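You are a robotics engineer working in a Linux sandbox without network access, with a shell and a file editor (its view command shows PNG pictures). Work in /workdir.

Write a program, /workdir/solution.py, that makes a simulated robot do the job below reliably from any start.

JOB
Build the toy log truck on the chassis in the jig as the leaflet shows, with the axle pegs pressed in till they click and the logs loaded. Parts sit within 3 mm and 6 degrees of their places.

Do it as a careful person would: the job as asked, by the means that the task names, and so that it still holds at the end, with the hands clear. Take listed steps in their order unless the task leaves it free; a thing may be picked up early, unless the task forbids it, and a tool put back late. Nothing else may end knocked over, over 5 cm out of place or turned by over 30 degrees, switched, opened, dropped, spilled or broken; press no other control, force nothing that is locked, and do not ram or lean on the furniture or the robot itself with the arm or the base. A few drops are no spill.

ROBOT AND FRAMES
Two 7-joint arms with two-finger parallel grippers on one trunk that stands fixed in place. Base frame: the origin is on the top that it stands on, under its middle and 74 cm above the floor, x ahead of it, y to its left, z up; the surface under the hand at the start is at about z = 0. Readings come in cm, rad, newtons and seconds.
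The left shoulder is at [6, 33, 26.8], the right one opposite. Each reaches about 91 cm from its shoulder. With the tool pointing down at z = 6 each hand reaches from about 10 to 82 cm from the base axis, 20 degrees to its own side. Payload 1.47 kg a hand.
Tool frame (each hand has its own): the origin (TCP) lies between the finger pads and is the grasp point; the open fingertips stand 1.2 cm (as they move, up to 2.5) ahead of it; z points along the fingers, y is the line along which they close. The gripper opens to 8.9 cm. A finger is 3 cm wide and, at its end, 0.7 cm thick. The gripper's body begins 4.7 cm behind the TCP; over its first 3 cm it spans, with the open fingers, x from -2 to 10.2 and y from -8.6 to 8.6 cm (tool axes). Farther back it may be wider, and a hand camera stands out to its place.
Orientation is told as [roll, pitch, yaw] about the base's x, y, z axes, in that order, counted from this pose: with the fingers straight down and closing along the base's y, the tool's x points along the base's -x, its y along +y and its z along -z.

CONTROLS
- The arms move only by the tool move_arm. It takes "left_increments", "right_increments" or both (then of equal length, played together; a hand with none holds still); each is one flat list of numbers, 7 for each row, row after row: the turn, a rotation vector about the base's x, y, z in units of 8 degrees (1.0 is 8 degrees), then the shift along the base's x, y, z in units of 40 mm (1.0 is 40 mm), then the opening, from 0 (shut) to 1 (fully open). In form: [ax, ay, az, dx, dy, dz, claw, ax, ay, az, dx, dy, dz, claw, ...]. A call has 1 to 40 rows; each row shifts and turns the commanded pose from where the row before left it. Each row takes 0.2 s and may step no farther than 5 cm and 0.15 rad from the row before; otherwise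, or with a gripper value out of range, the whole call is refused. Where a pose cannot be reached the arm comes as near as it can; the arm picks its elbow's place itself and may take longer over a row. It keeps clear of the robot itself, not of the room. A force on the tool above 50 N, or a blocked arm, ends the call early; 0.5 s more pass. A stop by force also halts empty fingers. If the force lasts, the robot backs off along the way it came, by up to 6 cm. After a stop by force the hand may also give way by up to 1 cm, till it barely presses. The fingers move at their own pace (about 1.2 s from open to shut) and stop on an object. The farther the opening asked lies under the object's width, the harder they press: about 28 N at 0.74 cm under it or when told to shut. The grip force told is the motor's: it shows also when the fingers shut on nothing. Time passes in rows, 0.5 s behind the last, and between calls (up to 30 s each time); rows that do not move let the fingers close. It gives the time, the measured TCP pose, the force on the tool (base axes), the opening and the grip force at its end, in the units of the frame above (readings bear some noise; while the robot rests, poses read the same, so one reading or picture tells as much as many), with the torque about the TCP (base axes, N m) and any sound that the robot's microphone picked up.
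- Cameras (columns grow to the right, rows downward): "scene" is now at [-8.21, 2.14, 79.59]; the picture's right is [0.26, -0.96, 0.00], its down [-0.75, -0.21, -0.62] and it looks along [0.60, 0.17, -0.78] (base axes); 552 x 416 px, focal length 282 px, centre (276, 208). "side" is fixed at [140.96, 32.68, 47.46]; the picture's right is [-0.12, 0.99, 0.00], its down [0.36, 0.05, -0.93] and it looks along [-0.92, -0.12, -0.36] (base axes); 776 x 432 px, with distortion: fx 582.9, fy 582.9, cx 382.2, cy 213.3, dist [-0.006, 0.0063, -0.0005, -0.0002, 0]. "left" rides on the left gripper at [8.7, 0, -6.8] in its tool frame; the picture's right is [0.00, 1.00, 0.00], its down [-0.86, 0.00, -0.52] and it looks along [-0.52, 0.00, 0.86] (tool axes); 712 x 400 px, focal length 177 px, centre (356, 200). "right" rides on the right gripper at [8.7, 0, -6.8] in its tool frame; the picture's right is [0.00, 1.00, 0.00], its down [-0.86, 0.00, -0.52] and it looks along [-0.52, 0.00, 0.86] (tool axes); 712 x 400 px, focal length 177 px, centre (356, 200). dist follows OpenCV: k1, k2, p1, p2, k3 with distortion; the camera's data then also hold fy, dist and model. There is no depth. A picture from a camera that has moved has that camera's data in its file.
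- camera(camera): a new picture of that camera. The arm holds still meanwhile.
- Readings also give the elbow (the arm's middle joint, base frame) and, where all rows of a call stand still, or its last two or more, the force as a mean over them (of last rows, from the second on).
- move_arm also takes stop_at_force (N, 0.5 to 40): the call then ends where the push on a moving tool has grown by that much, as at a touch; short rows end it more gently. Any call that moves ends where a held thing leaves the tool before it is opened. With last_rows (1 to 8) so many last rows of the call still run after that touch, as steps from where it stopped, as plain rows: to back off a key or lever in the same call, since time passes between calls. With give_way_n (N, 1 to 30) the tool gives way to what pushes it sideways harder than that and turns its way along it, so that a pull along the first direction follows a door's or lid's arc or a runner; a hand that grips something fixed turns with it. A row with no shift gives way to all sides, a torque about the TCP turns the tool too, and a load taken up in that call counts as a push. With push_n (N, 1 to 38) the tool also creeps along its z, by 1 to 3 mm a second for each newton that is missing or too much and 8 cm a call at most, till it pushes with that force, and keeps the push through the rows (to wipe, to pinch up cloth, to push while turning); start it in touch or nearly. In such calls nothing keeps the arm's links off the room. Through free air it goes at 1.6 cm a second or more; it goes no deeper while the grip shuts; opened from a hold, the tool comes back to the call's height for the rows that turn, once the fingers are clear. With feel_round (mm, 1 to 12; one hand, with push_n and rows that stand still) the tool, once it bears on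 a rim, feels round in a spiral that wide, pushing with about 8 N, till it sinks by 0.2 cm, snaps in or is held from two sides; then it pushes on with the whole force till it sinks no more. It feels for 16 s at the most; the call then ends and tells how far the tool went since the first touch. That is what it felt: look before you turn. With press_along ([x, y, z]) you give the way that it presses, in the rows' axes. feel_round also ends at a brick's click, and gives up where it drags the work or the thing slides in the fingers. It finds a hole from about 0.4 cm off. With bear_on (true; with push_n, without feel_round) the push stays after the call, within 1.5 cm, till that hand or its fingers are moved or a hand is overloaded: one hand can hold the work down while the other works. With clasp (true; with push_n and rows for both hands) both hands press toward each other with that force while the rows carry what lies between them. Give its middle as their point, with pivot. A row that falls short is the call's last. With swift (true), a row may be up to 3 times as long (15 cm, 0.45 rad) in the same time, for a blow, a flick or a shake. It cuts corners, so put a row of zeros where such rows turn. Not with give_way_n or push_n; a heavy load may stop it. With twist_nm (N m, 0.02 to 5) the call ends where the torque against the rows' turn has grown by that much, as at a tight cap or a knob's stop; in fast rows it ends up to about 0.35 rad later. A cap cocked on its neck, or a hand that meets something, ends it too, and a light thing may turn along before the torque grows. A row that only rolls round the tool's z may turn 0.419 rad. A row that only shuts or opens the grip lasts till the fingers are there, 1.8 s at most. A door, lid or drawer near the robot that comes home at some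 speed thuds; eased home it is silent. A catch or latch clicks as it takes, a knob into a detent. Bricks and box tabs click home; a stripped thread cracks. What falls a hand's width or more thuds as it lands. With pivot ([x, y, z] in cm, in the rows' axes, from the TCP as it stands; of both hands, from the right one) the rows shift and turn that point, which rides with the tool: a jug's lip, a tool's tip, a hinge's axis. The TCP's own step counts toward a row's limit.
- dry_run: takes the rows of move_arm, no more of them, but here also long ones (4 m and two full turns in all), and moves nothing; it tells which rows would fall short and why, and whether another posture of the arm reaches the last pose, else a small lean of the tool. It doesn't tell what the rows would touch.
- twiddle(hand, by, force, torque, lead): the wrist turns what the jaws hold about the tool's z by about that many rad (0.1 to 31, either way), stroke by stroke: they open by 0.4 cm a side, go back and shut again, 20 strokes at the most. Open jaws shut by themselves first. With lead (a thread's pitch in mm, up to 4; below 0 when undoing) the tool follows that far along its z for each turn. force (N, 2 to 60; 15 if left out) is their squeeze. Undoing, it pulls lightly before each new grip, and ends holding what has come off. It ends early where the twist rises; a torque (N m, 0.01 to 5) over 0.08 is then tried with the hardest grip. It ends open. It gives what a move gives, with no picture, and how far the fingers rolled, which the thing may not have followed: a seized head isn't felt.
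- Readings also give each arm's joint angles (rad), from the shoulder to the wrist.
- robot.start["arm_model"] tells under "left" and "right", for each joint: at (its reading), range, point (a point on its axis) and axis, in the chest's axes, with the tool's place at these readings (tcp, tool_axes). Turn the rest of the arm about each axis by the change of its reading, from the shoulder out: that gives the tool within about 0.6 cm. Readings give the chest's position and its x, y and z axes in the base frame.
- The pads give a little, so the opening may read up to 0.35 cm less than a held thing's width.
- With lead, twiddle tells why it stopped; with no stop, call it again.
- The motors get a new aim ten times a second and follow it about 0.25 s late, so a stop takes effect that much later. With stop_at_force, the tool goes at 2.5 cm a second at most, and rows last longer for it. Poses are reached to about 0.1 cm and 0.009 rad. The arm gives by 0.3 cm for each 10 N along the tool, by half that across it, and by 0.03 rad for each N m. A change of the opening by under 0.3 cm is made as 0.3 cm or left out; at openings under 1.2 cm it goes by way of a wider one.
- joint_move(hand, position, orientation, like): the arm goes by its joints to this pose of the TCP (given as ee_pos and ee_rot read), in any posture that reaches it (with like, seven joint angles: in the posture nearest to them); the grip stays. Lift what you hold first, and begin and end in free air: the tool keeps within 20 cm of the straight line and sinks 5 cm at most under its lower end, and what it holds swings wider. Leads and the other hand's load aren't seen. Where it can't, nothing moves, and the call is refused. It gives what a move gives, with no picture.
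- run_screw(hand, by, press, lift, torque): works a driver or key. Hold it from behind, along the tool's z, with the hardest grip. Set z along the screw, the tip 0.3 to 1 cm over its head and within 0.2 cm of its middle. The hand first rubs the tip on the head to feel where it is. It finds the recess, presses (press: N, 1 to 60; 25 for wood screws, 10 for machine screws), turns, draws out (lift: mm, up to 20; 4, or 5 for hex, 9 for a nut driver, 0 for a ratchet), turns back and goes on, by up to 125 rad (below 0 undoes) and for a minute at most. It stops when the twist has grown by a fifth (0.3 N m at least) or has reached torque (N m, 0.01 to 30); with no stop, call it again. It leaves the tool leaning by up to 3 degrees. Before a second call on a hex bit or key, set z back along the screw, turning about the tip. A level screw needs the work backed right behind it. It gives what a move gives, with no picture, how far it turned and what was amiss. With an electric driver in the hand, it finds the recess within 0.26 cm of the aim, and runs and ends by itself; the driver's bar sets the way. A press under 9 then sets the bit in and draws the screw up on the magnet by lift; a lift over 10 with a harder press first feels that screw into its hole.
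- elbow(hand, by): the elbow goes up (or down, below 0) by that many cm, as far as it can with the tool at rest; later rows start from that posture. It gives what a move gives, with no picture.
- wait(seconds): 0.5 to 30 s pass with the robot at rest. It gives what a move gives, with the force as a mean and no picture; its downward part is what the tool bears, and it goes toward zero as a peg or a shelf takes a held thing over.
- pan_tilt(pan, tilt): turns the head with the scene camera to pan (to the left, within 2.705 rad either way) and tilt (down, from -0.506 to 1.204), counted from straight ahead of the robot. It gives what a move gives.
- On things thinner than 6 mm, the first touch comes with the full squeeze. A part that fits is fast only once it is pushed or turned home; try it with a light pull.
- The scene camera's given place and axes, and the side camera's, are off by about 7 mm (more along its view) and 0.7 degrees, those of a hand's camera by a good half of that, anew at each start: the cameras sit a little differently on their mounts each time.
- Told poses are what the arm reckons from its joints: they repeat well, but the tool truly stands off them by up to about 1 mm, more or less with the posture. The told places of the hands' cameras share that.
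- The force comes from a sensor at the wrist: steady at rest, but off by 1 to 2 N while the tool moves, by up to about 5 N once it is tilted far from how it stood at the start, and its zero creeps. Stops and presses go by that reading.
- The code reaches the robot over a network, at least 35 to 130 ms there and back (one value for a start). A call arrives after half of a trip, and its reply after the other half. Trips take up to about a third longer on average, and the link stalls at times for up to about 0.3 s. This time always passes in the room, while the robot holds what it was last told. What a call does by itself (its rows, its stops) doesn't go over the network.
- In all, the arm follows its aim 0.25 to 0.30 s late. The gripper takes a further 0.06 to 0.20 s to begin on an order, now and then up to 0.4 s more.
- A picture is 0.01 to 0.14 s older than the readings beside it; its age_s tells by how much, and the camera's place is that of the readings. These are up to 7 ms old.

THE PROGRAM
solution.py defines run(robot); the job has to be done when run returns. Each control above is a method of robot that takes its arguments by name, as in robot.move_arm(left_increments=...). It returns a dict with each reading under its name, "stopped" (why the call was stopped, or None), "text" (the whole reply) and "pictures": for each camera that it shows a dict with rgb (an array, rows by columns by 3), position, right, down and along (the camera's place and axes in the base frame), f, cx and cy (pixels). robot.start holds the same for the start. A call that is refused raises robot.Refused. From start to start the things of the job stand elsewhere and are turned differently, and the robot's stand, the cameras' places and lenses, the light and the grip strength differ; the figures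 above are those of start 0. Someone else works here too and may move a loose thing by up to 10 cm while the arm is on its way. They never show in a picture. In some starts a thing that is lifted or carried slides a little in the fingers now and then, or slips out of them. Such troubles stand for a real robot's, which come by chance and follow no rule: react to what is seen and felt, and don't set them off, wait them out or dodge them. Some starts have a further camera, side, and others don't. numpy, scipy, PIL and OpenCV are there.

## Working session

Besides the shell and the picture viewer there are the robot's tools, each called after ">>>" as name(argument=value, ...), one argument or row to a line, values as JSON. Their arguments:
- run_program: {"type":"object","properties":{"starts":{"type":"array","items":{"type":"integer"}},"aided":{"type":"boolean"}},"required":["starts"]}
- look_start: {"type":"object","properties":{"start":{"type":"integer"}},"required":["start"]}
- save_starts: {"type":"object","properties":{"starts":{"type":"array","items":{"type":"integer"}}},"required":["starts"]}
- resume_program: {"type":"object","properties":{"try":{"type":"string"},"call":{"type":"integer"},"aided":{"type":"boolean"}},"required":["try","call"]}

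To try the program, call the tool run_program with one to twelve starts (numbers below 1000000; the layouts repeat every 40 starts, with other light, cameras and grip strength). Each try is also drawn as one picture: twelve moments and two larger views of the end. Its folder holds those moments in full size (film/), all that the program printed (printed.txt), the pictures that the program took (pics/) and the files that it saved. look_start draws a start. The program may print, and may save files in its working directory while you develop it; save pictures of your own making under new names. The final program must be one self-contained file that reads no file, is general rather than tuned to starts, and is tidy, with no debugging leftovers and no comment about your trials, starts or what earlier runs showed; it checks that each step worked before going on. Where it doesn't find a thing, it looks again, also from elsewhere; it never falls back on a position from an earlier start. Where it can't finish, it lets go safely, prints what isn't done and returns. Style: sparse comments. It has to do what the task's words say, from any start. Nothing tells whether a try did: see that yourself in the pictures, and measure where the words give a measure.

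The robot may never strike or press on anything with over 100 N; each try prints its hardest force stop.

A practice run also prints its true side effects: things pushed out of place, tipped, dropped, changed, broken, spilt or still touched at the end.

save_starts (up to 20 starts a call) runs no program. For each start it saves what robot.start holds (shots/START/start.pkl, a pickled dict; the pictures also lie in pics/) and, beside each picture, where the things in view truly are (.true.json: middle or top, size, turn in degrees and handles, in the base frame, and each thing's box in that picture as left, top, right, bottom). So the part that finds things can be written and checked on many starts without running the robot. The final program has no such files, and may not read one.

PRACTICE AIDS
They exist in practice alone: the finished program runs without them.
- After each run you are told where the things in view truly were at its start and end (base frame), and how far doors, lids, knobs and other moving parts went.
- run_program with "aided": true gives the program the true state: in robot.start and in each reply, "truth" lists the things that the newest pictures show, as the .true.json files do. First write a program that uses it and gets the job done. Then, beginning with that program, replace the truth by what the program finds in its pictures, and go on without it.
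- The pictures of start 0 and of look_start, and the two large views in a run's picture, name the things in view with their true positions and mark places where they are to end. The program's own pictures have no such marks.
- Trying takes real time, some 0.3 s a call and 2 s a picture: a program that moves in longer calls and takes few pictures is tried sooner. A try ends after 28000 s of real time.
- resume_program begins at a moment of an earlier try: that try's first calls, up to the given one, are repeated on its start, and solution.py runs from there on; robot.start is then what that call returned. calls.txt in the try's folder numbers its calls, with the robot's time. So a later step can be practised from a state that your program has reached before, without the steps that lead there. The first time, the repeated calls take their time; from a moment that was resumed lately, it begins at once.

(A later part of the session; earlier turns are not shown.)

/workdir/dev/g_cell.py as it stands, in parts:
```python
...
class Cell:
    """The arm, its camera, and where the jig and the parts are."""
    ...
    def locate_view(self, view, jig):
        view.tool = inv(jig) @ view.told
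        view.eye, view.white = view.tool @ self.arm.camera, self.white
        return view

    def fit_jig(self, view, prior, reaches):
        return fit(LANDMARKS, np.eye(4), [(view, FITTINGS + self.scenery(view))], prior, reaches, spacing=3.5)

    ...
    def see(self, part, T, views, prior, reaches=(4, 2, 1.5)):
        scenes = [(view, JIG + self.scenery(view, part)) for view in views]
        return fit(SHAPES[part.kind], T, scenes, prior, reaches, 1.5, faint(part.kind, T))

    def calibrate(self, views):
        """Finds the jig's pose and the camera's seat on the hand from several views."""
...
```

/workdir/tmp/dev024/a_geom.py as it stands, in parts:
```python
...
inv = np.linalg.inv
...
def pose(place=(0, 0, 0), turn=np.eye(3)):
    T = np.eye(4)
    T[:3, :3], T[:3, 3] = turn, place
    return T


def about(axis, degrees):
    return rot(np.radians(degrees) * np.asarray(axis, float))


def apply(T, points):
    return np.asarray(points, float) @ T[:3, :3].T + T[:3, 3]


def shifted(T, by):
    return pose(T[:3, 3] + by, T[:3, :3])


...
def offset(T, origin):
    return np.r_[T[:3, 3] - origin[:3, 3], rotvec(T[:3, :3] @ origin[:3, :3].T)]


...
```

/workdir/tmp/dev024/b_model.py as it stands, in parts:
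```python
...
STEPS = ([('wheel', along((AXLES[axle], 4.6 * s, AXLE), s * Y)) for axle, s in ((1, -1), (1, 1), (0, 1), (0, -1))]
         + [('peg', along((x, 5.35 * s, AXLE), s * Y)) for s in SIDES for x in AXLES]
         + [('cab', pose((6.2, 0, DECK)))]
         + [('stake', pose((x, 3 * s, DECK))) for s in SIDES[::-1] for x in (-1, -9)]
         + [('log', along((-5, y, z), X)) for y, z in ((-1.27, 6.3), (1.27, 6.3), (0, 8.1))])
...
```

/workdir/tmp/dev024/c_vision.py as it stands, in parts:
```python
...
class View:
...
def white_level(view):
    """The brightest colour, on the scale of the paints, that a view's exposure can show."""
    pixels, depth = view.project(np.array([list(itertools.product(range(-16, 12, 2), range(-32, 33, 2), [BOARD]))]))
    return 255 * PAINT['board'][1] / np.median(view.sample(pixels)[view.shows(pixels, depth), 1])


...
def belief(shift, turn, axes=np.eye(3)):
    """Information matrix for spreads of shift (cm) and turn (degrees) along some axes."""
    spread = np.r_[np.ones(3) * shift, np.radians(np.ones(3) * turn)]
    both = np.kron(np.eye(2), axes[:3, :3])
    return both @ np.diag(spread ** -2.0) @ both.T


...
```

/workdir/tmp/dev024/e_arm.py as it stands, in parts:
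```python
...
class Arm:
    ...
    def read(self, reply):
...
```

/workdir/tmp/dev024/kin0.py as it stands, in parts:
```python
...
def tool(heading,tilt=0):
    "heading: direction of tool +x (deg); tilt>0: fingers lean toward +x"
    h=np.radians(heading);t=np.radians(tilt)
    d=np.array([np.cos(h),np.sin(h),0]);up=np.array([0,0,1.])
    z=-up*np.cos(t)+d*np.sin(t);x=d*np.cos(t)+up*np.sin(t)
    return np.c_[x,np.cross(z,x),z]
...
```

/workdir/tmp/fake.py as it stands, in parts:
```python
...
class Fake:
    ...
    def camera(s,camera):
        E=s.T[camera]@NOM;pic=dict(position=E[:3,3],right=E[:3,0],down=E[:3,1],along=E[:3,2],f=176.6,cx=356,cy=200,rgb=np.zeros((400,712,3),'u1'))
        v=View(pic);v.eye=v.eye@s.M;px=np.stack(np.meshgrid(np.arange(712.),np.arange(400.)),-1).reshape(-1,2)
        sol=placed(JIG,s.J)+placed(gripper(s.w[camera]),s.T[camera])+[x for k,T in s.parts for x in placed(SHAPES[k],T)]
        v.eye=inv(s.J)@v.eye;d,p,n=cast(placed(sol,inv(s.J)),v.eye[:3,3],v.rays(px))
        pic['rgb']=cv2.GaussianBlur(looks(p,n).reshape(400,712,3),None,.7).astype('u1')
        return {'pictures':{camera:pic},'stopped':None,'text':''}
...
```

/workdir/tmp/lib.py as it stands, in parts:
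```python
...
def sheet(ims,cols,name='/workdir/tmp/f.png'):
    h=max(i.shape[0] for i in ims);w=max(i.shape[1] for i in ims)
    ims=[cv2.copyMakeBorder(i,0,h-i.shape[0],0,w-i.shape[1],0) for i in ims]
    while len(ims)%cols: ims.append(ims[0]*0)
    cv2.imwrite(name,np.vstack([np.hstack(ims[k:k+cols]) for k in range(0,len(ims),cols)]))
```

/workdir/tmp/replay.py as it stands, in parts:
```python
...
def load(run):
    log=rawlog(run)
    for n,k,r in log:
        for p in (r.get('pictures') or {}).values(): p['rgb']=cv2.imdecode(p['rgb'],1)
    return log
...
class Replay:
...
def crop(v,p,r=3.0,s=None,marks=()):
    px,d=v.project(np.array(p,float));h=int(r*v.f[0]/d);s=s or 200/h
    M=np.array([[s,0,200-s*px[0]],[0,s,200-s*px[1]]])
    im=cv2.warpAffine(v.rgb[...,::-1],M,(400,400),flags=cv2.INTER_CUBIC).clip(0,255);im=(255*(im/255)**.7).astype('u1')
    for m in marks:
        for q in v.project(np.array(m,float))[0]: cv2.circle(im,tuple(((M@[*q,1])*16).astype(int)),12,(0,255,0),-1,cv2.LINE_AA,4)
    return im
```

```bash
cd /workdir && sed -n 165,300p runs/031_start245/calls.txt | tr '\n' ';' ; echo; ls runs/031_start245/pics | head -130 | tr '\n' ' '; cat runs/031_start245/pics/$(ls runs/031_start245/pics | grep json | sed -n 40p); cat mk.sh; cat dev/z_debug.py; ls dev tmp | head -150
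```

```text
165 223.2 s move_arm;166 223.3 s camera;167 226.4 s move_arm;168 227.3 s move_arm;169 227.4 s camera;170 229.8 s move_arm;171 230.6 s move_arm;172 232.5 s move_arm;173 235.5 s move_arm;174 236.5 s move_arm;175 236.6 s camera;176 237.7 s move_arm;177 238.5 s move_arm;178 239.9 s move_arm;179 240.7 s move_arm;180 241.4 s move_arm;181 242.8 s move_arm;182 242.9 s camera;183 244.0 s move_arm;184 245.4 s move_arm;185 246.2 s move_arm;186 247.0 s move_arm;187 248.4 s move_arm;188 248.4 s camera;189 249.5 s move_arm;190 251.1 s move_arm;191 251.9 s move_arm;192 252.6 s move_arm;193 253.4 s move_arm;194 255.0 s move_arm;195 255.1 s camera;196 256.1 s move_arm;197 257.7 s move_arm;198 258.5 s move_arm;199 259.3 s move_arm;200 260.1 s move_arm;201 260.9 s move_arm;202 261.6 s move_arm;203 262.6 s move_arm;204 263.4 s move_arm;205 264.2 s move_arm;206 265.4 s move_arm;207 266.3 s move_arm;208 267.5 s move_arm;209 270.6 s move_arm;210 272.0 s move_arm;211 272.8 s move_arm;212 273.5 s move_arm;213 274.3 s move_arm;214 275.5 s move_arm;215 276.5 s move_arm;216 277.9 s move_arm;217 279.1 s move_arm;218 279.9 s move_arm;219 283.6 s move_arm;220 283.6 s camera;221 288.4 s move_arm;222 289.8 s move_arm;223 289.9 s camera;224 293.9 s move_arm;225 294.9 s move_arm;226 296.6 s joint_move;227 298.0 s move_arm;228 298.0 s camera;229 302.0 s move_arm;230 302.1 s camera;231 306.0 s move_arm;232 306.1 s camera;233 311.2 s move_arm;234 312.3 s move_arm;235 312.4 s camera;236 314.4 s move_arm;237 314.4 s camera;238 316.6 s move_arm;239 316.7 s camera;240 323.6 s move_arm;241 324.6 s move_arm;242 324.6 s camera;243 327.0 s move_arm;244 328.0 s move_arm;245 328.0 s camera;246 331.1 s move_arm;247 331.2 s camera;248 336.9 s move_arm;249 337.8 s move_arm;250 337.9 s camera;251 341.1 s move_arm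;252 343.0 s move_arm;253 345.4 s move_arm;254 346.4 s move_arm;255 346.4 s camera;256 347.5 s move_arm;257 348.3 s move_arm;258 349.1 s move_arm;259 351.3 s move_arm;260 352.1 s move_arm;261 352.9 s move_arm;262 353.6 s move_arm;263 354.4 s move_arm;264 356.4 s move_arm;265 357.4 s move_arm;266 358.6 s move_arm;267 361.8 s move_arm;268 362.9 s move_arm;269 363.7 s move_arm;270 364.5 s move_arm;271 365.3 s move_arm;272 366.4 s move_arm;273 367.4 s move_arm;274 369.0 s move_arm;275 370.2 s move_arm;276 371.0 s move_arm;277 374.6 s move_arm;278 374.6 s camera;279 379.4 s move_arm;280 380.8 s move_arm;281 380.9 s camera;282 384.9 s move_arm;283 385.9 s move_arm;284 385.9 s camera;285 390.0 s move_arm;286 390.9 s move_arm;287 392.6 s joint_move;288 393.7 s move_arm;289 393.8 s camera;290 397.6 s move_arm;291 397.7 s camera;292 402.1 s move_arm;293 403.3 s move_arm;294 403.4 s camera;295 405.0 s move_arm;296 406.0 s move_arm;297 406.0 s camera;298 408.2 s move_arm;299 408.3 s camera;300 410.3 s move_arm;
000_left.json 000_left.png 000_right.json 000_right.png 000_scene.json 000_scene.png 000_side.json 000_side.png 006_left.json 006_left.png 009_left.json 009_left.png 013_left.json 013_left.png 019_left.json 019_left.png 022_left.json 022_left.png 024_left.json 024_left.png 028_left.json 028_left.png 030_left.json 030_left.png 032_left.json 032_left.png 036_left.json 036_left.png 042_left.json 042_left.png 049_left.json 049_left.png 053_left.json 053_left.png 059_left.json 059_left.png 069_left.json 069_left.png 072_left.json 072_left.png 079_left.json 079_left.png 087_left.json 087_left.png 091_left.json 091_left.png 097_left.json 097_left.png 105_left.json 105_left.png 108_left.json 108_left.png 115_left.json 115_left.png 149_left.json 149_left.png 152_left.json 152_left.png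 159_left.json 159_left.png 193_left.json 193_left.png 196_left.json 196_left.png 203_left.json 203_left.png 210_left.json 210_left.png 217_left.json 217_left.png 224_left.json 224_left.png 251_left.json 251_left.png 255_left.json 255_left.png 260_left.json 260_left.png 262_left.json 262_left.png 265_left.json 265_left.png 268_left.json 268_left.png 270_left.json 270_left.png 272_left.json 272_left.png 276_left.json 276_left.png 279_left.json 279_left.png 281_left.json 281_left.png 284_left.json 284_left.png 290_left.json 290_left.png 314_left.json 314_left.png 317_left.json 317_left.png 321_left.json 321_left.png 326_left.json 326_left.png 328_left.json 328_left.png 332_left.json 332_left.png 335_left.json 335_left.png 337_left.json 337_left.png 340_left.json 340_left.png 343_left.json 343_left.png 345_left.json 345_left.png 349_left.json 349_left.png 352_left.json 352_left.png 354_left.json 354_left.png 357_left.json 357_left.png 359_left.json 359_left.png {"position": [51.22, 25.35, 22.86], "right": [-0.8656, 0.5007, 0.0027], "down": [0.429, 0.7386, 0.52], "along": [0.2583, 0.4513, -0.8542], "f": 176.6, "cx": 356.0, "cy": 200.0, "age_s": 0.028}#!/bin/sh
cd /workdir; cat dev/[a-h]_*.py dev/${1:-z_debug}.py > solution.py; python3 -c "import ast;ast.parse(open('/workdir/solution.py').read())"


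import pickle, time, traceback, os
np.set_printoptions(precision=2, suppress=True, linewidth=200)
class Logger:
    def __init__(s, robot):
        s.robot=robot; s.start=robot.start; s.Refused=robot.Refused; s.n=-1;s.f=open('log.pkl','wb');s.add(('start',{},s.pack(robot.start))); s.truth=robot.start.get('truth'); s.t=0
        s.out=open('notes.txt','w')
    def pack(s,r):
        r=dict(r)
        if r.get('pictures'): r['pictures']={k:{**v,'rgb':cv2.imencode('.png',np.array(v['rgb']))[1]} for k,v in r['pictures'].items()}
        return r
    def say(s,*a): print(f'[{s.n} {s.t:.0f}s]',*a,file=s.out,flush=True)
    def __getattr__(s,name):
        def call(**k):
            try: r=getattr(s.robot,name)(**k)
            except s.Refused as e:
                s.add((name,k,{'refused':str(e)})); s.say('REFUSED',name,e); raise
            s.add((name,k,s.pack(r))); s.t=r.get('t',s.t)
            if r.get('truth'): s.truth=r['truth']
            if name!='camera':
                extra=[l for l in r['text'].split('\n') if l and not l.startswith(('left_','right_','chest','head pan','t:','left joints','stopped in row'))]
                extra=[l for l in extra if not l.startswith(('stops so far','right joints'))]
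                if extra: s.say('TEXT',name,*extra)
                if r.get('stopped') and 'as much as was asked' not in r['stopped']: s.say('STOP',r['stopped'])
            return r
        return call
    def add(s,e): s.n+=1;pickle.dump(e,s.f);s.f.flush()
class Debug(Job):
    def note(s,tag,part,T,ref,value,view):
        r=s.robot;a=s.arm
        if T is None: return r.say(tag,f'{value:.2f}')
        d=offset(T,ref)
        if r.truth and part and view is not None:
            m=apply(T,skin(part.kind)[2]);own=[(apply(inv(s.jig),t['centre'])-m,t['tilt'],t['yaw']) for t in r.truth if part.kind in t['name'].replace('log truck','') and 'centre' in t]
            if own: e,tilt,yaw=min(own,key=lambda o:norm(o[0]));tag+=f' <{e[0]:.2f} {e[1]:.2f} {e[2]:.2f} t{tilt:.0f} y{yaw-45:.0f}>'
        r.say(tag,part.kind if part else '-',d[:3],np.degrees(d[3:]).round(1),f'{value:.2f}',*(['F',a.force.round(1),'w',a.width] if view is None else ['jig',offset(inv(s.jig)@a.frame,np.eye(4))[:3],f'{view.support:.2f}']))
    def take(s,part,plan):
        start,grip,width=part.pose,plan.approach,plan.width;T=start@grip;st,bd,tw=s.arm.strain(T);pt=apply(inv(grip),plan.pinch)
        s.robot.say('TAKE',part.kind,start[:3,3],f'px {pt[0]:.2f} depth {finger_reach(width)-pt[2]:.2f} head {np.degrees(np.arctan2(T[1,0],T[0,0])):.0f} lean {np.degrees(np.arcsin(T[2,0])):.0f} roll {np.degrees(np.arcsin(T[2,1])):.0f} st {st:.2f} bend {bd:.2f} tw {np.degrees(tw):.0f} cost {plan.cost:.1f} w {width} room {plan.room}')
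        super().take(part,plan)
    def calibrate(s,views):
        ok=super().calibrate(views)
        s.robot.say('JIG',s.jig[:3,3].round(2).tolist(),np.degrees(rotvec(s.jig)),'cam',s.arm.camera[:3,3],np.array([v.support for v in views]))
        return ok
    def overview(s):
        v=super().overview();s.robot.say('OVERVIEW',np.array([x.support for x in v]));return v
def run(robot):
    r=Logger(robot); t0=time.time()
    try:
        job=Debug(r)
        job.stand.note=lambda tag,p,T,ref,v,view:r.say(tag,T[:3,3],np.degrees(rotvec(T)),f'{v:.2f}')
        job.build()
        job.finish()
        r.say('END',job.missing(),job.jig[:3,3].round(2).tolist(),np.degrees(rotvec(job.jig)))
    except Exception: r.say(traceback.format_exc());print(traceback.format_exc()[-200:])
    finally:
        import resource;r.say('real',round(time.time()-t0),'MB',resource.getrusage(0).ru_maxrss//1000)
dev:
a_geom.py
b_model.py
c_vision.py
d_find.py
e_arm.py
exp0.py
f_plan.py
g_cell.py
g_stand.py
h_job.py
kin0.py
z_cab.py
z_debug.py
z_drop.py
z_exp.py
z_pegs.py

tmp:
a.py
a1.py
a2.py
a3.py
a4.py
a5.py
a6.py
a7.py
a8.py
a9.py
absent.py
absent2.py
b.py
b1.py
b2a.out
b2b.out
b3.py
b4.py
b_1.txt
b_2.txt
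b_cab.txt
b_log.txt
b_peg.txt
b_stake.txt
b_wheel.txt
ba.py
bl_a.txt
bl_b.txt
blind.py
blind2.py
blind3.py
board.png
c.py
c1.py
c2.py
c3.py
c4.py
c5.py
c6.py
c7.py
c8.py
c9.py
cabs.py
cal3.pkl
calls.py
case.py
cases.py
d.py
dev008
dev009
dev010
dev015
dev016
dev021
dev023
dev024
e.py
e1.py
ed.py
ev.sh
ev1.py
f.png
f.py
fake.py
final.py
find2.out
g.png
g.py
held.py
held_023_start201.pkl
held_024_start221.pkl
held_030_start209.pkl
joints.py
leaf.png
leaf.py
lib.py
lk.py
looks.py
m1.py
m2.pkl
m2.py
m3.py
m4.py
m5.py
m6.py
m7.py
m8.py
mkfinal.py
n.sh
o.png
o1
o2
ortho.py
ov.pkl
p229.py
p229b.py
pegstat.py
pegstat2.py
pfit.py
probe.py
q.py
q1.py
q2.py
replay.py
s1.png
s2.png
sd.py
sd1.py
sd2.py
sd3.py
sd4.py
sdc.pkl
show.py
st0.py
st1.py
st2.py
st3.py
st4.py
stand.pkl
sv.py
swivel.py
t_find.py
t_find2.py
t_plan.py
t_rough.py
truth.py
w1.py
w2.py
x1.py
x2.py
x3.py
```

```bash
cd /workdir && grep camera runs/031_start245/calls.txt | cat -n | sed -n 20,50p; ls runs/031_start245/pics | grep left.png | cat -n | sed -n 20,52p; cat tmp/p229.py; cat tmp/replay.py
```

```text
    20	80 127.4 s camera
    21	87 133.8 s camera
    22	90 138.4 s camera
    23	96 147.9 s camera
    24	126 178.8 s camera
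    25	129 183.1 s camera
    26	135 192.5 s camera
    27	166 223.3 s camera
    28	169 227.4 s camera
    29	175 236.6 s camera
    30	182 242.9 s camera
    31	188 248.4 s camera
    32	195 255.1 s camera
    33	220 283.6 s camera
    34	223 289.9 s camera
    35	228 298.0 s camera
    36	230 302.1 s camera
    37	232 306.1 s camera
    38	235 312.4 s camera
    39	237 314.4 s camera
    40	239 316.7 s camera
    41	242 324.6 s camera
    42	245 328.0 s camera
    43	247 331.2 s camera
    44	250 337.9 s camera
    45	255 346.4 s camera
    46	278 374.6 s camera
    47	281 380.9 s camera
    48	284 385.9 s camera
    49	289 393.8 s camera
    50	291 397.7 s camera
    20	091_left.png
    21	097_left.png
    22	105_left.png
    23	108_left.png
    24	115_left.png
    25	149_left.png
    26	152_left.png
    27	159_left.png
    28	193_left.png
    29	196_left.png
    30	203_left.png
    31	210_left.png
    32	217_left.png
    33	224_left.png
    34	251_left.png
    35	255_left.png
    36	260_left.png
    37	262_left.png
    38	265_left.png
    39	268_left.png
    40	270_left.png
    41	272_left.png
    42	276_left.png
    43	279_left.png
    44	281_left.png
    45	284_left.png
    46	290_left.png
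    47	314_left.png
    48	317_left.png
    49	321_left.png
    50	326_left.png
    51	328_left.png
    52	332_left.png
exec(open('/workdir/tmp/replay.py').read())
import json
np.set_printoptions(precision=2,suppress=True,linewidth=200)
log=load('026_start229');R=Replay(log);c=Cell(R)
nom=c.arm.camera.copy()
def vw(n,w):
    d=json.load(open(f'/workdir/runs/025_start229/pics/{n:03d}_left.json'));d['rgb']=cv2.imread(f'/workdir/runs/025_start229/pics/{n:03d}_left.png')[...,::-1]
    v=View(d);v.told=v.eye@inv(nom);v.width=w;return v
c.jig=pose((54.11,28.61,-.03),about(Z,44.9));v=vw(6,8.87);c.locate_view(v,c.jig);c.white=white_level(v)
c.calibrate([vw(n,8.87) for n in (8,12,18,21,23)]);print(c.jig[:3,3],c.arm.camera[:3,3])
wheels=[p for p in c.parts if p.kind=='wheel']
for p,(k,T) in zip(wheels,STEPS): p.pose=T
pegs=[p for p in c.parts if p.kind=='peg'];pegs[0].pose=STEPS[4][1];pegs[1].pose=STEPS[5][1]
peg=pegs[2];goal=STEPS[6][1];print('goal',goal[:3,3])
def look(n,w):
    v=c.locate_view(vw(n,w),c.jig);e,v.support=c.fit_jig(v,belief(.04,.07),(2,1.5));return c.locate_view(v,c.jig@e),e
v,e=look(198,3.06);T,s=c.see(peg,peg.pose,[v],belief(.15,3));print('pick',offset(T,peg.pose)[:3],np.degrees(offset(T,peg.pose)[3:]),s,'tool',v.tool[:3,3])
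peg.pose=None;G=None
for n in (205,211,219,231,239,245,253,261,267,275,283):
    v,e=look(n,1.45)
    if G is None: G=inv(v.tool)@shifted(goal,4.7*Y)
    T,s=c.see(peg,v.tool@G,[v],belief(.4,8),(6,3,1.5))
    if n<220: G=inv(v.tool)@T
    T=v.tool@G;peg.pose=T;c.load=None
    W,sw=c.see(wheels[2],STEPS[2][1],[v],belief(.2,6),(6,3,1.5));peg.pose=None
    print(n,f'{v.support:.2f}',e[:3,3],'tool',v.tool[:3,3],'peg sh',T[:3,3]-goal[:3,3],'tip',apply(T,-3.4*Z)-goal[:3,3],f'{s:.2f}','inhand',G[:3,3],G[:3,2],'wheel',offset(W,STEPS[2][1])[:3],W[:3,2],f'{sw:.2f}')
exec(open('/workdir/tmp/lib.py').read())
def rawlog(run):
    f=open((glob.glob(f'/workdir/runs/{run}/log.pkl')+glob.glob(f'/workdir/runs/{run}*/log.pkl'))[0],'rb');log=[]
    while True:
        try: e=pickle.load(f)
        except Exception: return log
        log+=e if isinstance(e,list) else [e]
def load(run):
    log=rawlog(run)
    for n,k,r in log:
        for p in (r.get('pictures') or {}).values(): p['rgb']=cv2.imdecode(p['rgb'],1)
    return log
class End(Exception): pass
class Replay:
    class Refused(Exception): pass
    def __init__(s,log): s.log=log;s.start=log[0][2];s.i=0
    def __getattr__(s,name):
        def call(**k):
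            s.i+=1
            if s.i>=len(s.log) or s.log[s.i][0]!=name: raise End(f'{s.i} {name}')
            if 'refused' in s.log[s.i][2]: raise s.Refused(s.log[s.i][2]['refused'])
            return s.log[s.i][2]
        return call
def survey_views(log,hand='left'):
    "calibrated cell and a view for each picture of that hand, by call number"
    c=Cell(Replay(log));c.jig=rough_jig([View(log[0][2]['pictures'][n]) for n in('scene','left','right')])[1]
    vs={};w=8.87;c.arm.camera=NOM
    for i,(n,k,r) in enumerate(log):
        w=r.get(hand+'_width',w)
        if n=='camera' and hand in r['pictures']: v=View(r['pictures'][hand]);v.width=w;vs[i]=v
    first=list(vs.values())[:5]
    c.jig=c.jig@c.fit_jig(c.locate_view(first[0],c.jig),belief(2,3),(14,8,4,2))[0]
    c.calibrate(first)
    for v in vs.values():
        e,v.support=c.fit_jig(c.locate_view(v,c.jig),belief(.04,.07),(2,1.5));c.locate_view(v,c.jig@e)
    return c,vs
def crop(v,p,r=3.0,s=None,marks=()):
    px,d=v.project(np.array(p,float));h=int(r*v.f[0]/d);s=s or 200/h
    M=np.array([[s,0,200-s*px[0]],[0,s,200-s*px[1]]])
    im=cv2.warpAffine(v.rgb[...,::-1],M,(400,400),flags=cv2.INTER_CUBIC).clip(0,255);im=(255*(im/255)**.7).astype('u1')
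    for m in marks:
        for q in v.project(np.array(m,float))[0]: cv2.circle(im,tuple(((M@[*q,1])*16).astype(int)),12,(0,255,0),-1,cv2.LINE_AA,4)
    return im
```

```bash
cd /workdir && export OMP_NUM_THREADS=1 OPENBLAS_NUM_THREADS=1 && cat tmp/lib.py && cat > tmp/p245.py <<'E'
exec(open('/workdir/tmp/replay.py').read())
import json
np.set_printoptions(precision=2,suppress=True,linewidth=200)
log=load('026_start229');R=Replay(log);c=Cell(R)
RUN='031_start245'
def pic(n,name='left'):
    d=json.load(open(f'/workdir/runs/{RUN}/pics/{n:03d}_{name}.json'));d['rgb']=cv2.imread(f'/workdir/runs/{RUN}/pics/{n:03d}_{name}.png')[...,::-1];return d
nom=c.arm.camera.copy()
def vw(n,w):
    v=View(pic(n));v.told=v.eye@inv(nom);v.width=w;return v
c.jig=pose((54.11,28.61,-.03),about(Z,44.9));v=vw(6,8.87);c.locate_view(v,c.jig);c.white=white_level(v);print(c.white)
c.calibrate([vw(n,8.87) for n in (9,13,19,22,24)]);print(c.jig[:3,3],c.arm.camera[:3,3])
wheels=[p for p in c.parts if p.kind=='wheel']
for p,(k,T) in zip(wheels,STEPS): p.pose=T
pegs=[p for p in c.parts if p.kind=='peg'];pegs[0].pose=STEPS[4][1];pegs[1].pose=STEPS[5][1]
peg=pegs[2];goal=STEPS[6][1];print('goal',goal[:3,3])
def look(n,w):
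    v=c.locate_view(vw(n,w),c.jig);e,v.support=c.fit_jig(v,belief(.04,.07),(2,1.5));return c.locate_view(v,c.jig@e),e
if __name__=='__main__':
  v,e=look(196,3.06);T,s=c.see(peg,peg.pose,[v],belief(.15,3));print('pick',offset(T,peg.pose)[:3],np.degrees(offset(T,peg.pose)[3:]),s,'tool',v.tool[:3,3])
  ims=[crop(v,peg.pose[:3,3]-1.5*Y,4)]
  peg.pose=None;G=None
  for n in (203,210,217,224):
    v,e=look(n,1.45)
    if G is None: G=inv(v.tool)@shifted(goal,4.7*Y)
    T,s=c.see(peg,v.tool@G,[v],belief(.4,8),(6,3,1.5))
    G=inv(v.tool)@T
    peg.pose=T;c.load=None
    W,sw=c.see(wheels[2],STEPS[2][1],[v],belief(.2,6),(6,3,1.5));peg.pose=None
    print(n,f'{v.support:.2f}',e[:3,3],'tool',v.tool[:3,3],v.tool[:3,2],v.tool[:3,0],'peg sh',T[:3,3]-goal[:3,3],'tip',apply(T,-3.4*Z)-goal[:3,3],f'{s:.2f}','inhand',G[:3,3],G[:3,2],'wheel',offset(W,STEPS[2][1])[:3],W[:3,2],f'{sw:.2f}')
    ims.append(crop(v,goal[:3,3]+1.5*Y,4))
  for n in (251,255,260,262,265,268,270):
    v,e=look(n,8.87);ims.append(crop(v,goal[:3,3]+1.5*Y,5))
  sheet(ims,4)
E
timeout 300 python3 tmp/p245.py
```

```text
import sys,glob,pickle,time
for f in sorted(glob.glob('/workdir/dev/[a-h]_*.py')): exec(compile(open(f).read(),f,'exec'))
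np.set_printoptions(precision=3,suppress=True,linewidth=170)
NOM=pose((8.64,0,-6.86),np.array([[0,-.8557,-.5174],[1,0,0],[0,-.5174,.8557]]));NOM[:3,:3]=Rotation.from_matrix(NOM[:3,:3]).as_matrix()
def draw(view,es,box=None,s=3,gam=.7):
    x0,y0,x1,y1=box or (0,0,*view.size)
    im=cv2.resize(view.rgb[y0:y1,x0:x1,::-1].astype('u1'),None,fx=s,fy=s,interpolation=cv2.INTER_CUBIC)
    im=(255*(im/255.)**gam).astype('u1')
    for e in es:
        for p,n,d,w in zip(e.pixels,e.across,e.shift,e.weight):
            a=(p-[x0,y0]+.5)*s-.5;b=a+n*d*s
            if w>.1: cv2.line(im,tuple((a*16).astype(int)),tuple((b*16).astype(int)),(0,255,255),1,cv2.LINE_AA,4)
            cv2.circle(im,tuple((a*16).astype(int)),14,(0,255,0) if w>.1 else (0,0,255),-1,cv2.LINE_AA,4)
    return im
def sheet(ims,cols,name='/workdir/tmp/f.png'):
    h=max(i.shape[0] for i in ims);w=max(i.shape[1] for i in ims)
    ims=[cv2.copyMakeBorder(i,0,h-i.shape[0],0,w-i.shape[1],0) for i in ims]
    while len(ims)%cols: ims.append(ims[0]*0)
    cv2.imwrite(name,np.vstack([np.hstack(ims[k:k+cols]) for k in range(0,len(ims),cols)]))
248.19211
[54.1  28.62  0.07] [ 9.04  0.07 -7.1 ]
goal [-6.2   5.35  3.9 ]
pick [ 0.07  0.05 -0.03] [ 1.75  0.02 -1.63] 0.9293310936230379 tool [ 6.51 20.19  8.98]
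203 0.66 [ 0.   -0.   -0.02] tool [-6.2  11.13  5.08] [ 0. -0. -1.] [-0. -1.  0.] peg sh [ 0.05  4.57 -0.04] tip [ 0.08  1.18 -0.16] 0.59 inhand [ 1.2  -0.04  1.23] [-1.    0.01 -0.04] wheel [-0.01  0.01  0.01] [0.01 1.   0.01] 0.90
210 0.70 [ 0.01 -0.02 -0.04] tool [-6.22 11.4   5.25] [-0.   -0.01 -1.  ] [-0.   -1.    0.01] peg sh [0.01 4.67 0.39] tip [ 0.06  1.3  -0.  ] 0.59 inhand [ 1.37 -0.04  0.97] [-0.99  0.02 -0.12] wheel [-0.01  0.02  0.  ] [-0.01  1.    0.01] 0.85
217 0.73 [ 0.02 -0.01 -0.06] tool [-6.26 11.45  5.44] [-0.   -0.01 -1.  ] [-0.   -1.    0.01] peg sh [-0.03  4.78  0.6 ] tip [0.02 1.39 0.31] 0.62 inhand [ 1.31 -0.04  0.96] [-1.    0.02 -0.1 ] wheel [ 0.03 -0.01  0.05] [-0.01  1.    0.01] 0.90
224 0.81 [ 0.01 -0.01 -0.04] tool [-6.2  11.41  5.2 ] [-0.  0. -1.] [-0. -1. -0.] peg sh [0.04 4.83 0.35] tip [0.08 1.43 0.26] 0.59 inhand [ 1.23 -0.04  0.95] [-1.    0.01 -0.02] wheel [0.01 0.01 0.02] [-0.01  1.    0.02] 0.86
```

View /workdir/tmp/f.png

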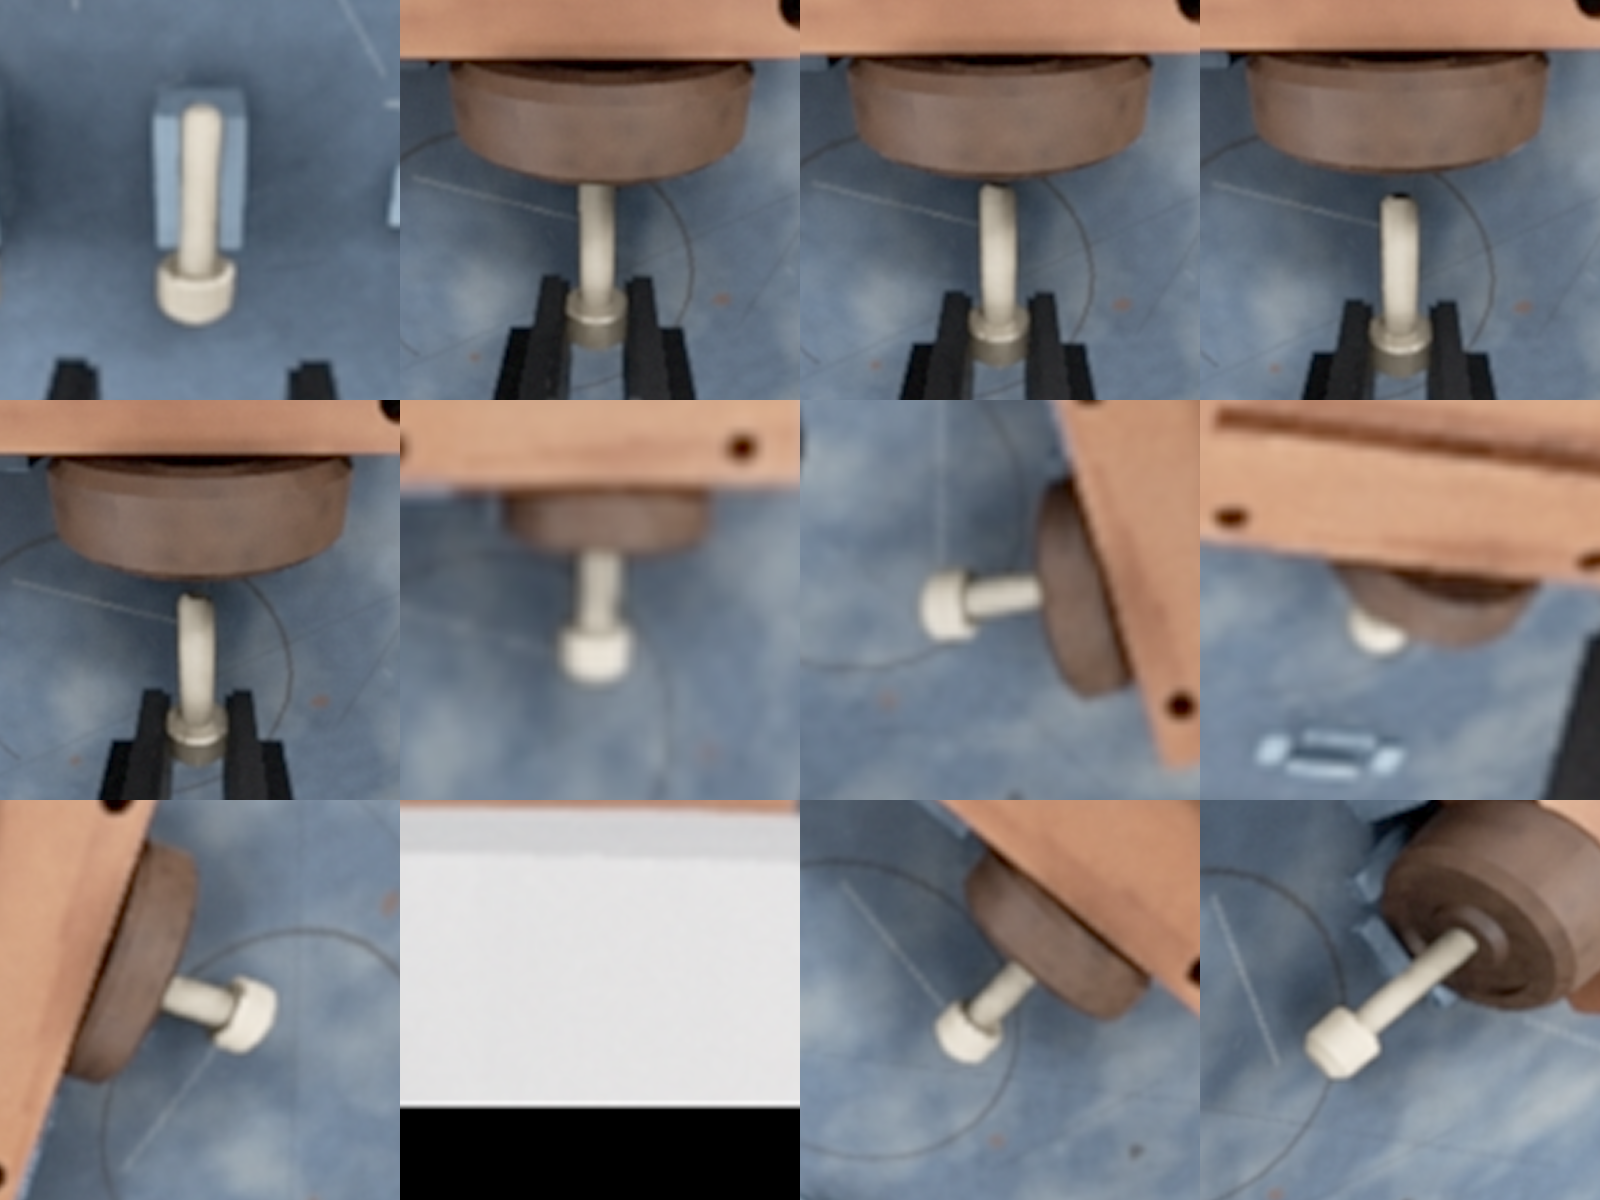

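```bash
cd /workdir && cp -r dev tmp/dev031 && cat dev/z_pegs.py && cat tmp/ev.sh && cat tmp/pegstat2.py && grep -n "note(" dev/[a-h]_*.py
```

```text
import pickle, time, traceback, os
np.set_printoptions(precision=2, suppress=True, linewidth=200)
class Logger:
    def __init__(s, robot):
        s.robot=robot; s.start=robot.start; s.Refused=robot.Refused; s.n=-1;s.f=open('log.pkl','wb');s.add(('start',{},s.pack(robot.start))); s.truth=robot.start.get('truth'); s.t=0
        s.out=open('notes.txt','w')
    def pack(s,r):
        r=dict(r)
        if r.get('pictures'): r['pictures']={k:{**v,'rgb':cv2.imencode('.png',np.array(v['rgb']))[1]} for k,v in r['pictures'].items()}
        return r
    def say(s,*a): print(f'[{s.n} {s.t:.0f}s]',*a,file=s.out,flush=True)
    def __getattr__(s,name):
        def call(**k):
            try: r=getattr(s.robot,name)(**k)
            except s.Refused as e:
                s.add((name,k,{'refused':str(e)})); s.say('REFUSED',name,e); raise
            s.add((name,k,s.pack(r))); s.t=r.get('t',s.t)
            if r.get('truth'): s.truth=r['truth']
            if name!='camera':
                extra=[l for l in r['text'].split('\n') if l and not l.startswith(('left_','right_','chest','head pan','t:','left joints','stopped in row'))]
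                extra=[l for l in extra if not l.startswith(('stops so far','right joints'))]
                if extra: s.say('TEXT',name,*extra)
                if r.get('stopped') and 'as much as was asked' not in r['stopped']: s.say('STOP',r['stopped'])
            return r
        return call
    def add(s,e): s.n+=1;pickle.dump(e,s.f);s.f.flush()
class Debug(Job):
    def note(s,tag,part,T,ref,value,view):
        r=s.robot;a=s.arm
        if T is None: return r.say(tag,f'{value:.2f}')
        d=offset(T,ref)
        if r.truth and part and view is not None:
            m=apply(T,skin(part.kind)[2]);own=[(apply(inv(s.jig),t['centre'])-m,t['tilt'],t['yaw']) for t in r.truth if part.kind in t['name'].replace('log truck','') and 'centre' in t]
            if own: e,tilt,yaw=min(own,key=lambda o:norm(o[0]));tag+=f' <{e[0]:.2f} {e[1]:.2f} {e[2]:.2f} t{tilt:.0f} y{yaw-45:.0f}>'
        r.say(tag,part.kind if part else '-',d[:3],np.degrees(d[3:]).round(1),f'{value:.2f}',*(['F',a.force.round(1),'w',a.width] if view is None else ['jig',offset(inv(s.jig)@a.frame,np.eye(4))[:3],f'{view.support:.2f}']))
    def take(s,part,plan):
        start,grip,width=part.pose,plan.approach,plan.width;T=start@grip;st,bd,tw=s.arm.strain(T);pt=apply(inv(grip),plan.pinch)
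        s.robot.say('TAKE',part.kind,start[:3,3],f'px {pt[0]:.2f} depth {finger_reach(width)-pt[2]:.2f} head {np.degrees(np.arctan2(T[1,0],T[0,0])):.0f} lean {np.degrees(np.arcsin(T[2,0])):.0f} roll {np.degrees(np.arcsin(T[2,1])):.0f} st {st:.2f} bend {bd:.2f} tw {np.degrees(tw):.0f} cost {plan.cost:.1f} w {width} room {plan.room}')
        super().take(part,plan)
    def calibrate(s,views):
        ok=super().calibrate(views)
        s.robot.say('JIG',s.jig[:3,3].round(2).tolist(),np.degrees(rotvec(s.jig)),'cam',s.arm.camera[:3,3],np.array([v.support for v in views]))
        return ok
    def overview(s):
        v=super().overview();s.robot.say('OVERVIEW',np.array([x.support for x in v]));return v
_aims=aims; ERR=[]
def aims(kind,goal):
    a=_aims(kind,goal)
    if kind!='peg' or not ERR: return a
    e=ERR.pop(0);SAY[0]('AIMERR',e);return [x+(e[0],0,e[1]) for x in a]
SAY=[]
class Pegs(Debug):
    def missing(s): return [m for m in super().missing() if m<8]
def run(robot):
    k=int(abs(robot.start['left_ee_pos'][0])*100)%3
    ERR.extend([[(0,.2),(.15,.1),(0,.25),(-.15,.1)],[(.12,.22),(0,-.25),(-.1,.17),(0,-.2)],[(0,.15),(-.2,0),(0,.18),(.2,0)]][k])
    r=Logger(robot); t0=time.time()
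    try:
        job=Pegs(r);SAY.append(r.say)
        job.stand.note=lambda tag,p,T,ref,v,view:r.say(tag,T[:3,3],np.degrees(rotvec(T)),f'{v:.2f}')
        job.build()
        job.finish()
        r.say('END',job.missing(),job.jig[:3,3].round(2).tolist(),np.degrees(rotvec(job.jig)))
    except Exception: r.say(traceback.format_exc());print(traceback.format_exc()[-200:])
    finally:
        import resource;r.say('real',round(time.time()-t0),'MB',resource.getrusage(0).ru_maxrss//1000)
#!/bin/sh
# events of a batch: tmp/ev.sh 008
for d in /workdir/runs/$1_start*; do echo "== $(basename $d) inserts: $(grep ' insert ' $d/notes.txt | sed 's/.* insert \(.\)[a-z]* .*\] \([-0-9.]*\) F.*/\1\2/' | awk '{v=substr($0,2)+0; if (v>=0.27) printf "%s ",$0}') $(grep real $d/notes.txt | cut -c1-22)"
grep -E "SLID|SETBACK|STOP|REFUSED|slid|Traceback|Error|TEXT|found|aside" $d/notes.txt | grep -v "heard: snap" | grep -vE "${2:-zzzz}" | sed 's/ jig \[.*//; s/  */ /g; s/(the readings.*//' | cut -c1-130 | awk '{k=$3$4$5$6$7; if (k!=p) print; p=k}' | head -${3:-14}; done
import glob,re,numpy as np
np.set_printoptions(precision=3,suppress=True,linewidth=200)
A=[]
for f in sorted(glob.glob('runs/0[12]*/notes.txt')):
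    if int(f[5:8])<10: continue
    pick=None
    for l in open(f):
        m=re.search(r'(pick|held) <(\S+) (\S+) (\S+) t(\d+) y\S+> peg (.*)',l)
        if 'TAKE peg' in l: side=np.sign(float(re.findall(r'\[([-\d. e]+)\]',l)[0].split()[1]));ok='w 1.46' in l and ' 3.21' in l
        if not m or not ok: continue
        v=[np.array(x.split(),float) for x in re.findall(r'\[([-\d. e]+)\]',m[6])]
        e=np.array(m.groups()[1:5],float)
        if m[1]=='pick': pick=(e,v)
        elif pick:
            A.append([side,pick[0][2]+pick[1][0][2]-0*pick[1][2][2],pick[0][3],e[2],e[3],v[0][2],-side*v[1][0],side*v[0][1],side*e[1],side*pick[1][0][1]]);pick=None
A=np.array(A)
print('side, pick true-prior z, pick tilt, held true-est z, held tilt, est dz, est tip-up deg, est out, true-est out, pick est out')
for s in(-1,1):
    B=A[A[:,0]==s];print(len(B));print(B.mean(0));print(B.std(0));print('corr of true-est z',np.corrcoef(B[:,1:].T)[2]);print('corr of true tilt',np.corrcoef(B[:,1:].T)[3])
dev/g_cell.py:111:            self.note('misfit', None, None, None, np.median(np.abs(best.fun)), None)
dev/g_cell.py:197:                self.note('found', part, T, np.eye(4), support, close[0])
dev/g_cell.py:226:        self.note('stock' if len(views) > 1 else 'done', part, seen, part.pose, support, views[0])
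dev/g_cell.py:300:    def note(self, *args):
dev/g_stand.py:55:        self.note('stand', None, self.jig @ T, np.eye(4), support, None)
dev/g_stand.py:146:    def note(self, *args):
dev/h_job.py:130:        self.note('pick', part, seen, start, support, view)
dev/h_job.py:155:            for T, support in fits: self.note('askew', part, T, start, support, view)
dev/h_job.py:173:        self.note('held', part, best @ inv(pinch) @ T, T, support, view)
dev/h_job.py:185:            self.note('SLID', part, best, T, most, view)
dev/h_job.py:199:            self.note('creep', self.load, arm.pose, tool, push, None)
dev/h_job.py:227:            self.note('insert', part, arm.pose @ self.held, end, left, None)
dev/h_job.py:260:        self.note('pressed', part, arm.pose, tool, part.locked, None)
dev/h_job.py:295:        self.note('aside', part, part.pose, end, support, None)
dev/h_job.py:342:                self.note('shove', part, ends[1], ends[0], heading, None)
dev/h_job.py:509:                self.note('SETBACK ' + str(trouble), None, None, None, 0, None)
```

```bash
cd /workdir && sed 's/^    ERR.extend(.*$/    pass/' dev/z_pegs.py > dev/z_pegs0.py && ./mk.sh z_pegs0 && tail -16 solution.py | head -5
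```

```text
SAY=[]
class Pegs(Debug):
    def missing(s): return [m for m in super().missing() if m<8]
def run(robot):
    k=int(abs(robot.start['left_ee_pos'][0])*100)%3
```

>>> run_program(
  starts=[245],
  aided=true,
)

```text
start 245: the program ran to its end; ended at 331 s after 260 calls; force stops 0; side effects: none; picture: runs/032_start245/film.png
truly, at the start (base frame, cm): log truck cab middle [84.6, 20.5, 4.1], turned -77.0 degrees; walnut truck wheel middle [66.8, 15.9, 3.9], turned 45.0 degrees; walnut truck wheel middle [41.3, 41.3, 3.9], turned 45.0 degrees; walnut truck wheel middle [61.1, 10.2, 3.9], turned 45.0 degrees; walnut truck wheel middle [35.7, 35.7, 3.9], turned 45.0 degrees; red stake middle [72.1, 10.6, 4.3], turned 135.0 degrees; red stake middle [68.2, 6.7, 4.3], turned 135.0 degrees; red stake middle [76.0, 6.7, 4.3], turned 135.0 degrees; red stake middle [72.1, 2.8, 4.3], turned 135.0 degrees; oak toy log middle [31.2, 41.7, 2.5], turned 135.0 degrees; oak toy log middle [27.3, 45.6, 2.5], turned 135.0 degrees; oak toy log middle [39.3, 54.0, 2.5], turned 135.0 degrees; headed axle peg middle [74.9, 24.1, 3.2], turned -136.0 degrees; headed axle peg middle [49.6, 49.4, 3.2], turned -135.0 degrees; headed axle peg middle [71.3, 20.6, 3.2], turned -136.0 degrees; headed axle peg middle [46.1, 45.9, 3.2], turned -135.0 degrees
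truly, at the end (base frame, cm): log truck cab middle [84.6, 20.5, 4.0], turned -76.0 degrees; walnut truck wheel middle [62.0, 30.1, 3.9], turned -136.0 degrees; walnut truck wheel middle [55.6, 36.5, 3.9], turned -135.0 degrees; walnut truck wheel middle [52.9, 21.0, 3.9], turned 45.0 degrees; walnut truck wheel middle [46.4, 27.5, 3.9], turned 45.0 degrees; red stake middle [72.1, 10.6, 4.3], turned 135.0 degrees; red stake middle [68.2, 6.7, 4.3], turned 135.0 degrees; red stake middle [76.0, 6.7, 4.3], turned 135.0 degrees; red stake middle [72.1, 2.8, 4.3], turned 135.0 degrees; oak toy log middle [31.2, 41.7, 2.5], turned 135.0 degrees; oak toy log middle [27.3, 45.6, 2.5], turned 135.0 degrees; oak toy log middle [39.3, 54.0, 2.5], turned 135.0 degrees; headed axle peg middle [61.7, 30.3, 3.9], turned -136.0 degrees; headed axle peg middle [55.9, 36.2, 3.9], turned -135.0 degrees; headed axle peg middle [52.6, 21.3, 3.9], turned -135.0 degrees; headed axle peg middle [46.8, 27.3, 3.9], turned -136.0 degrees
The truck is built.
```

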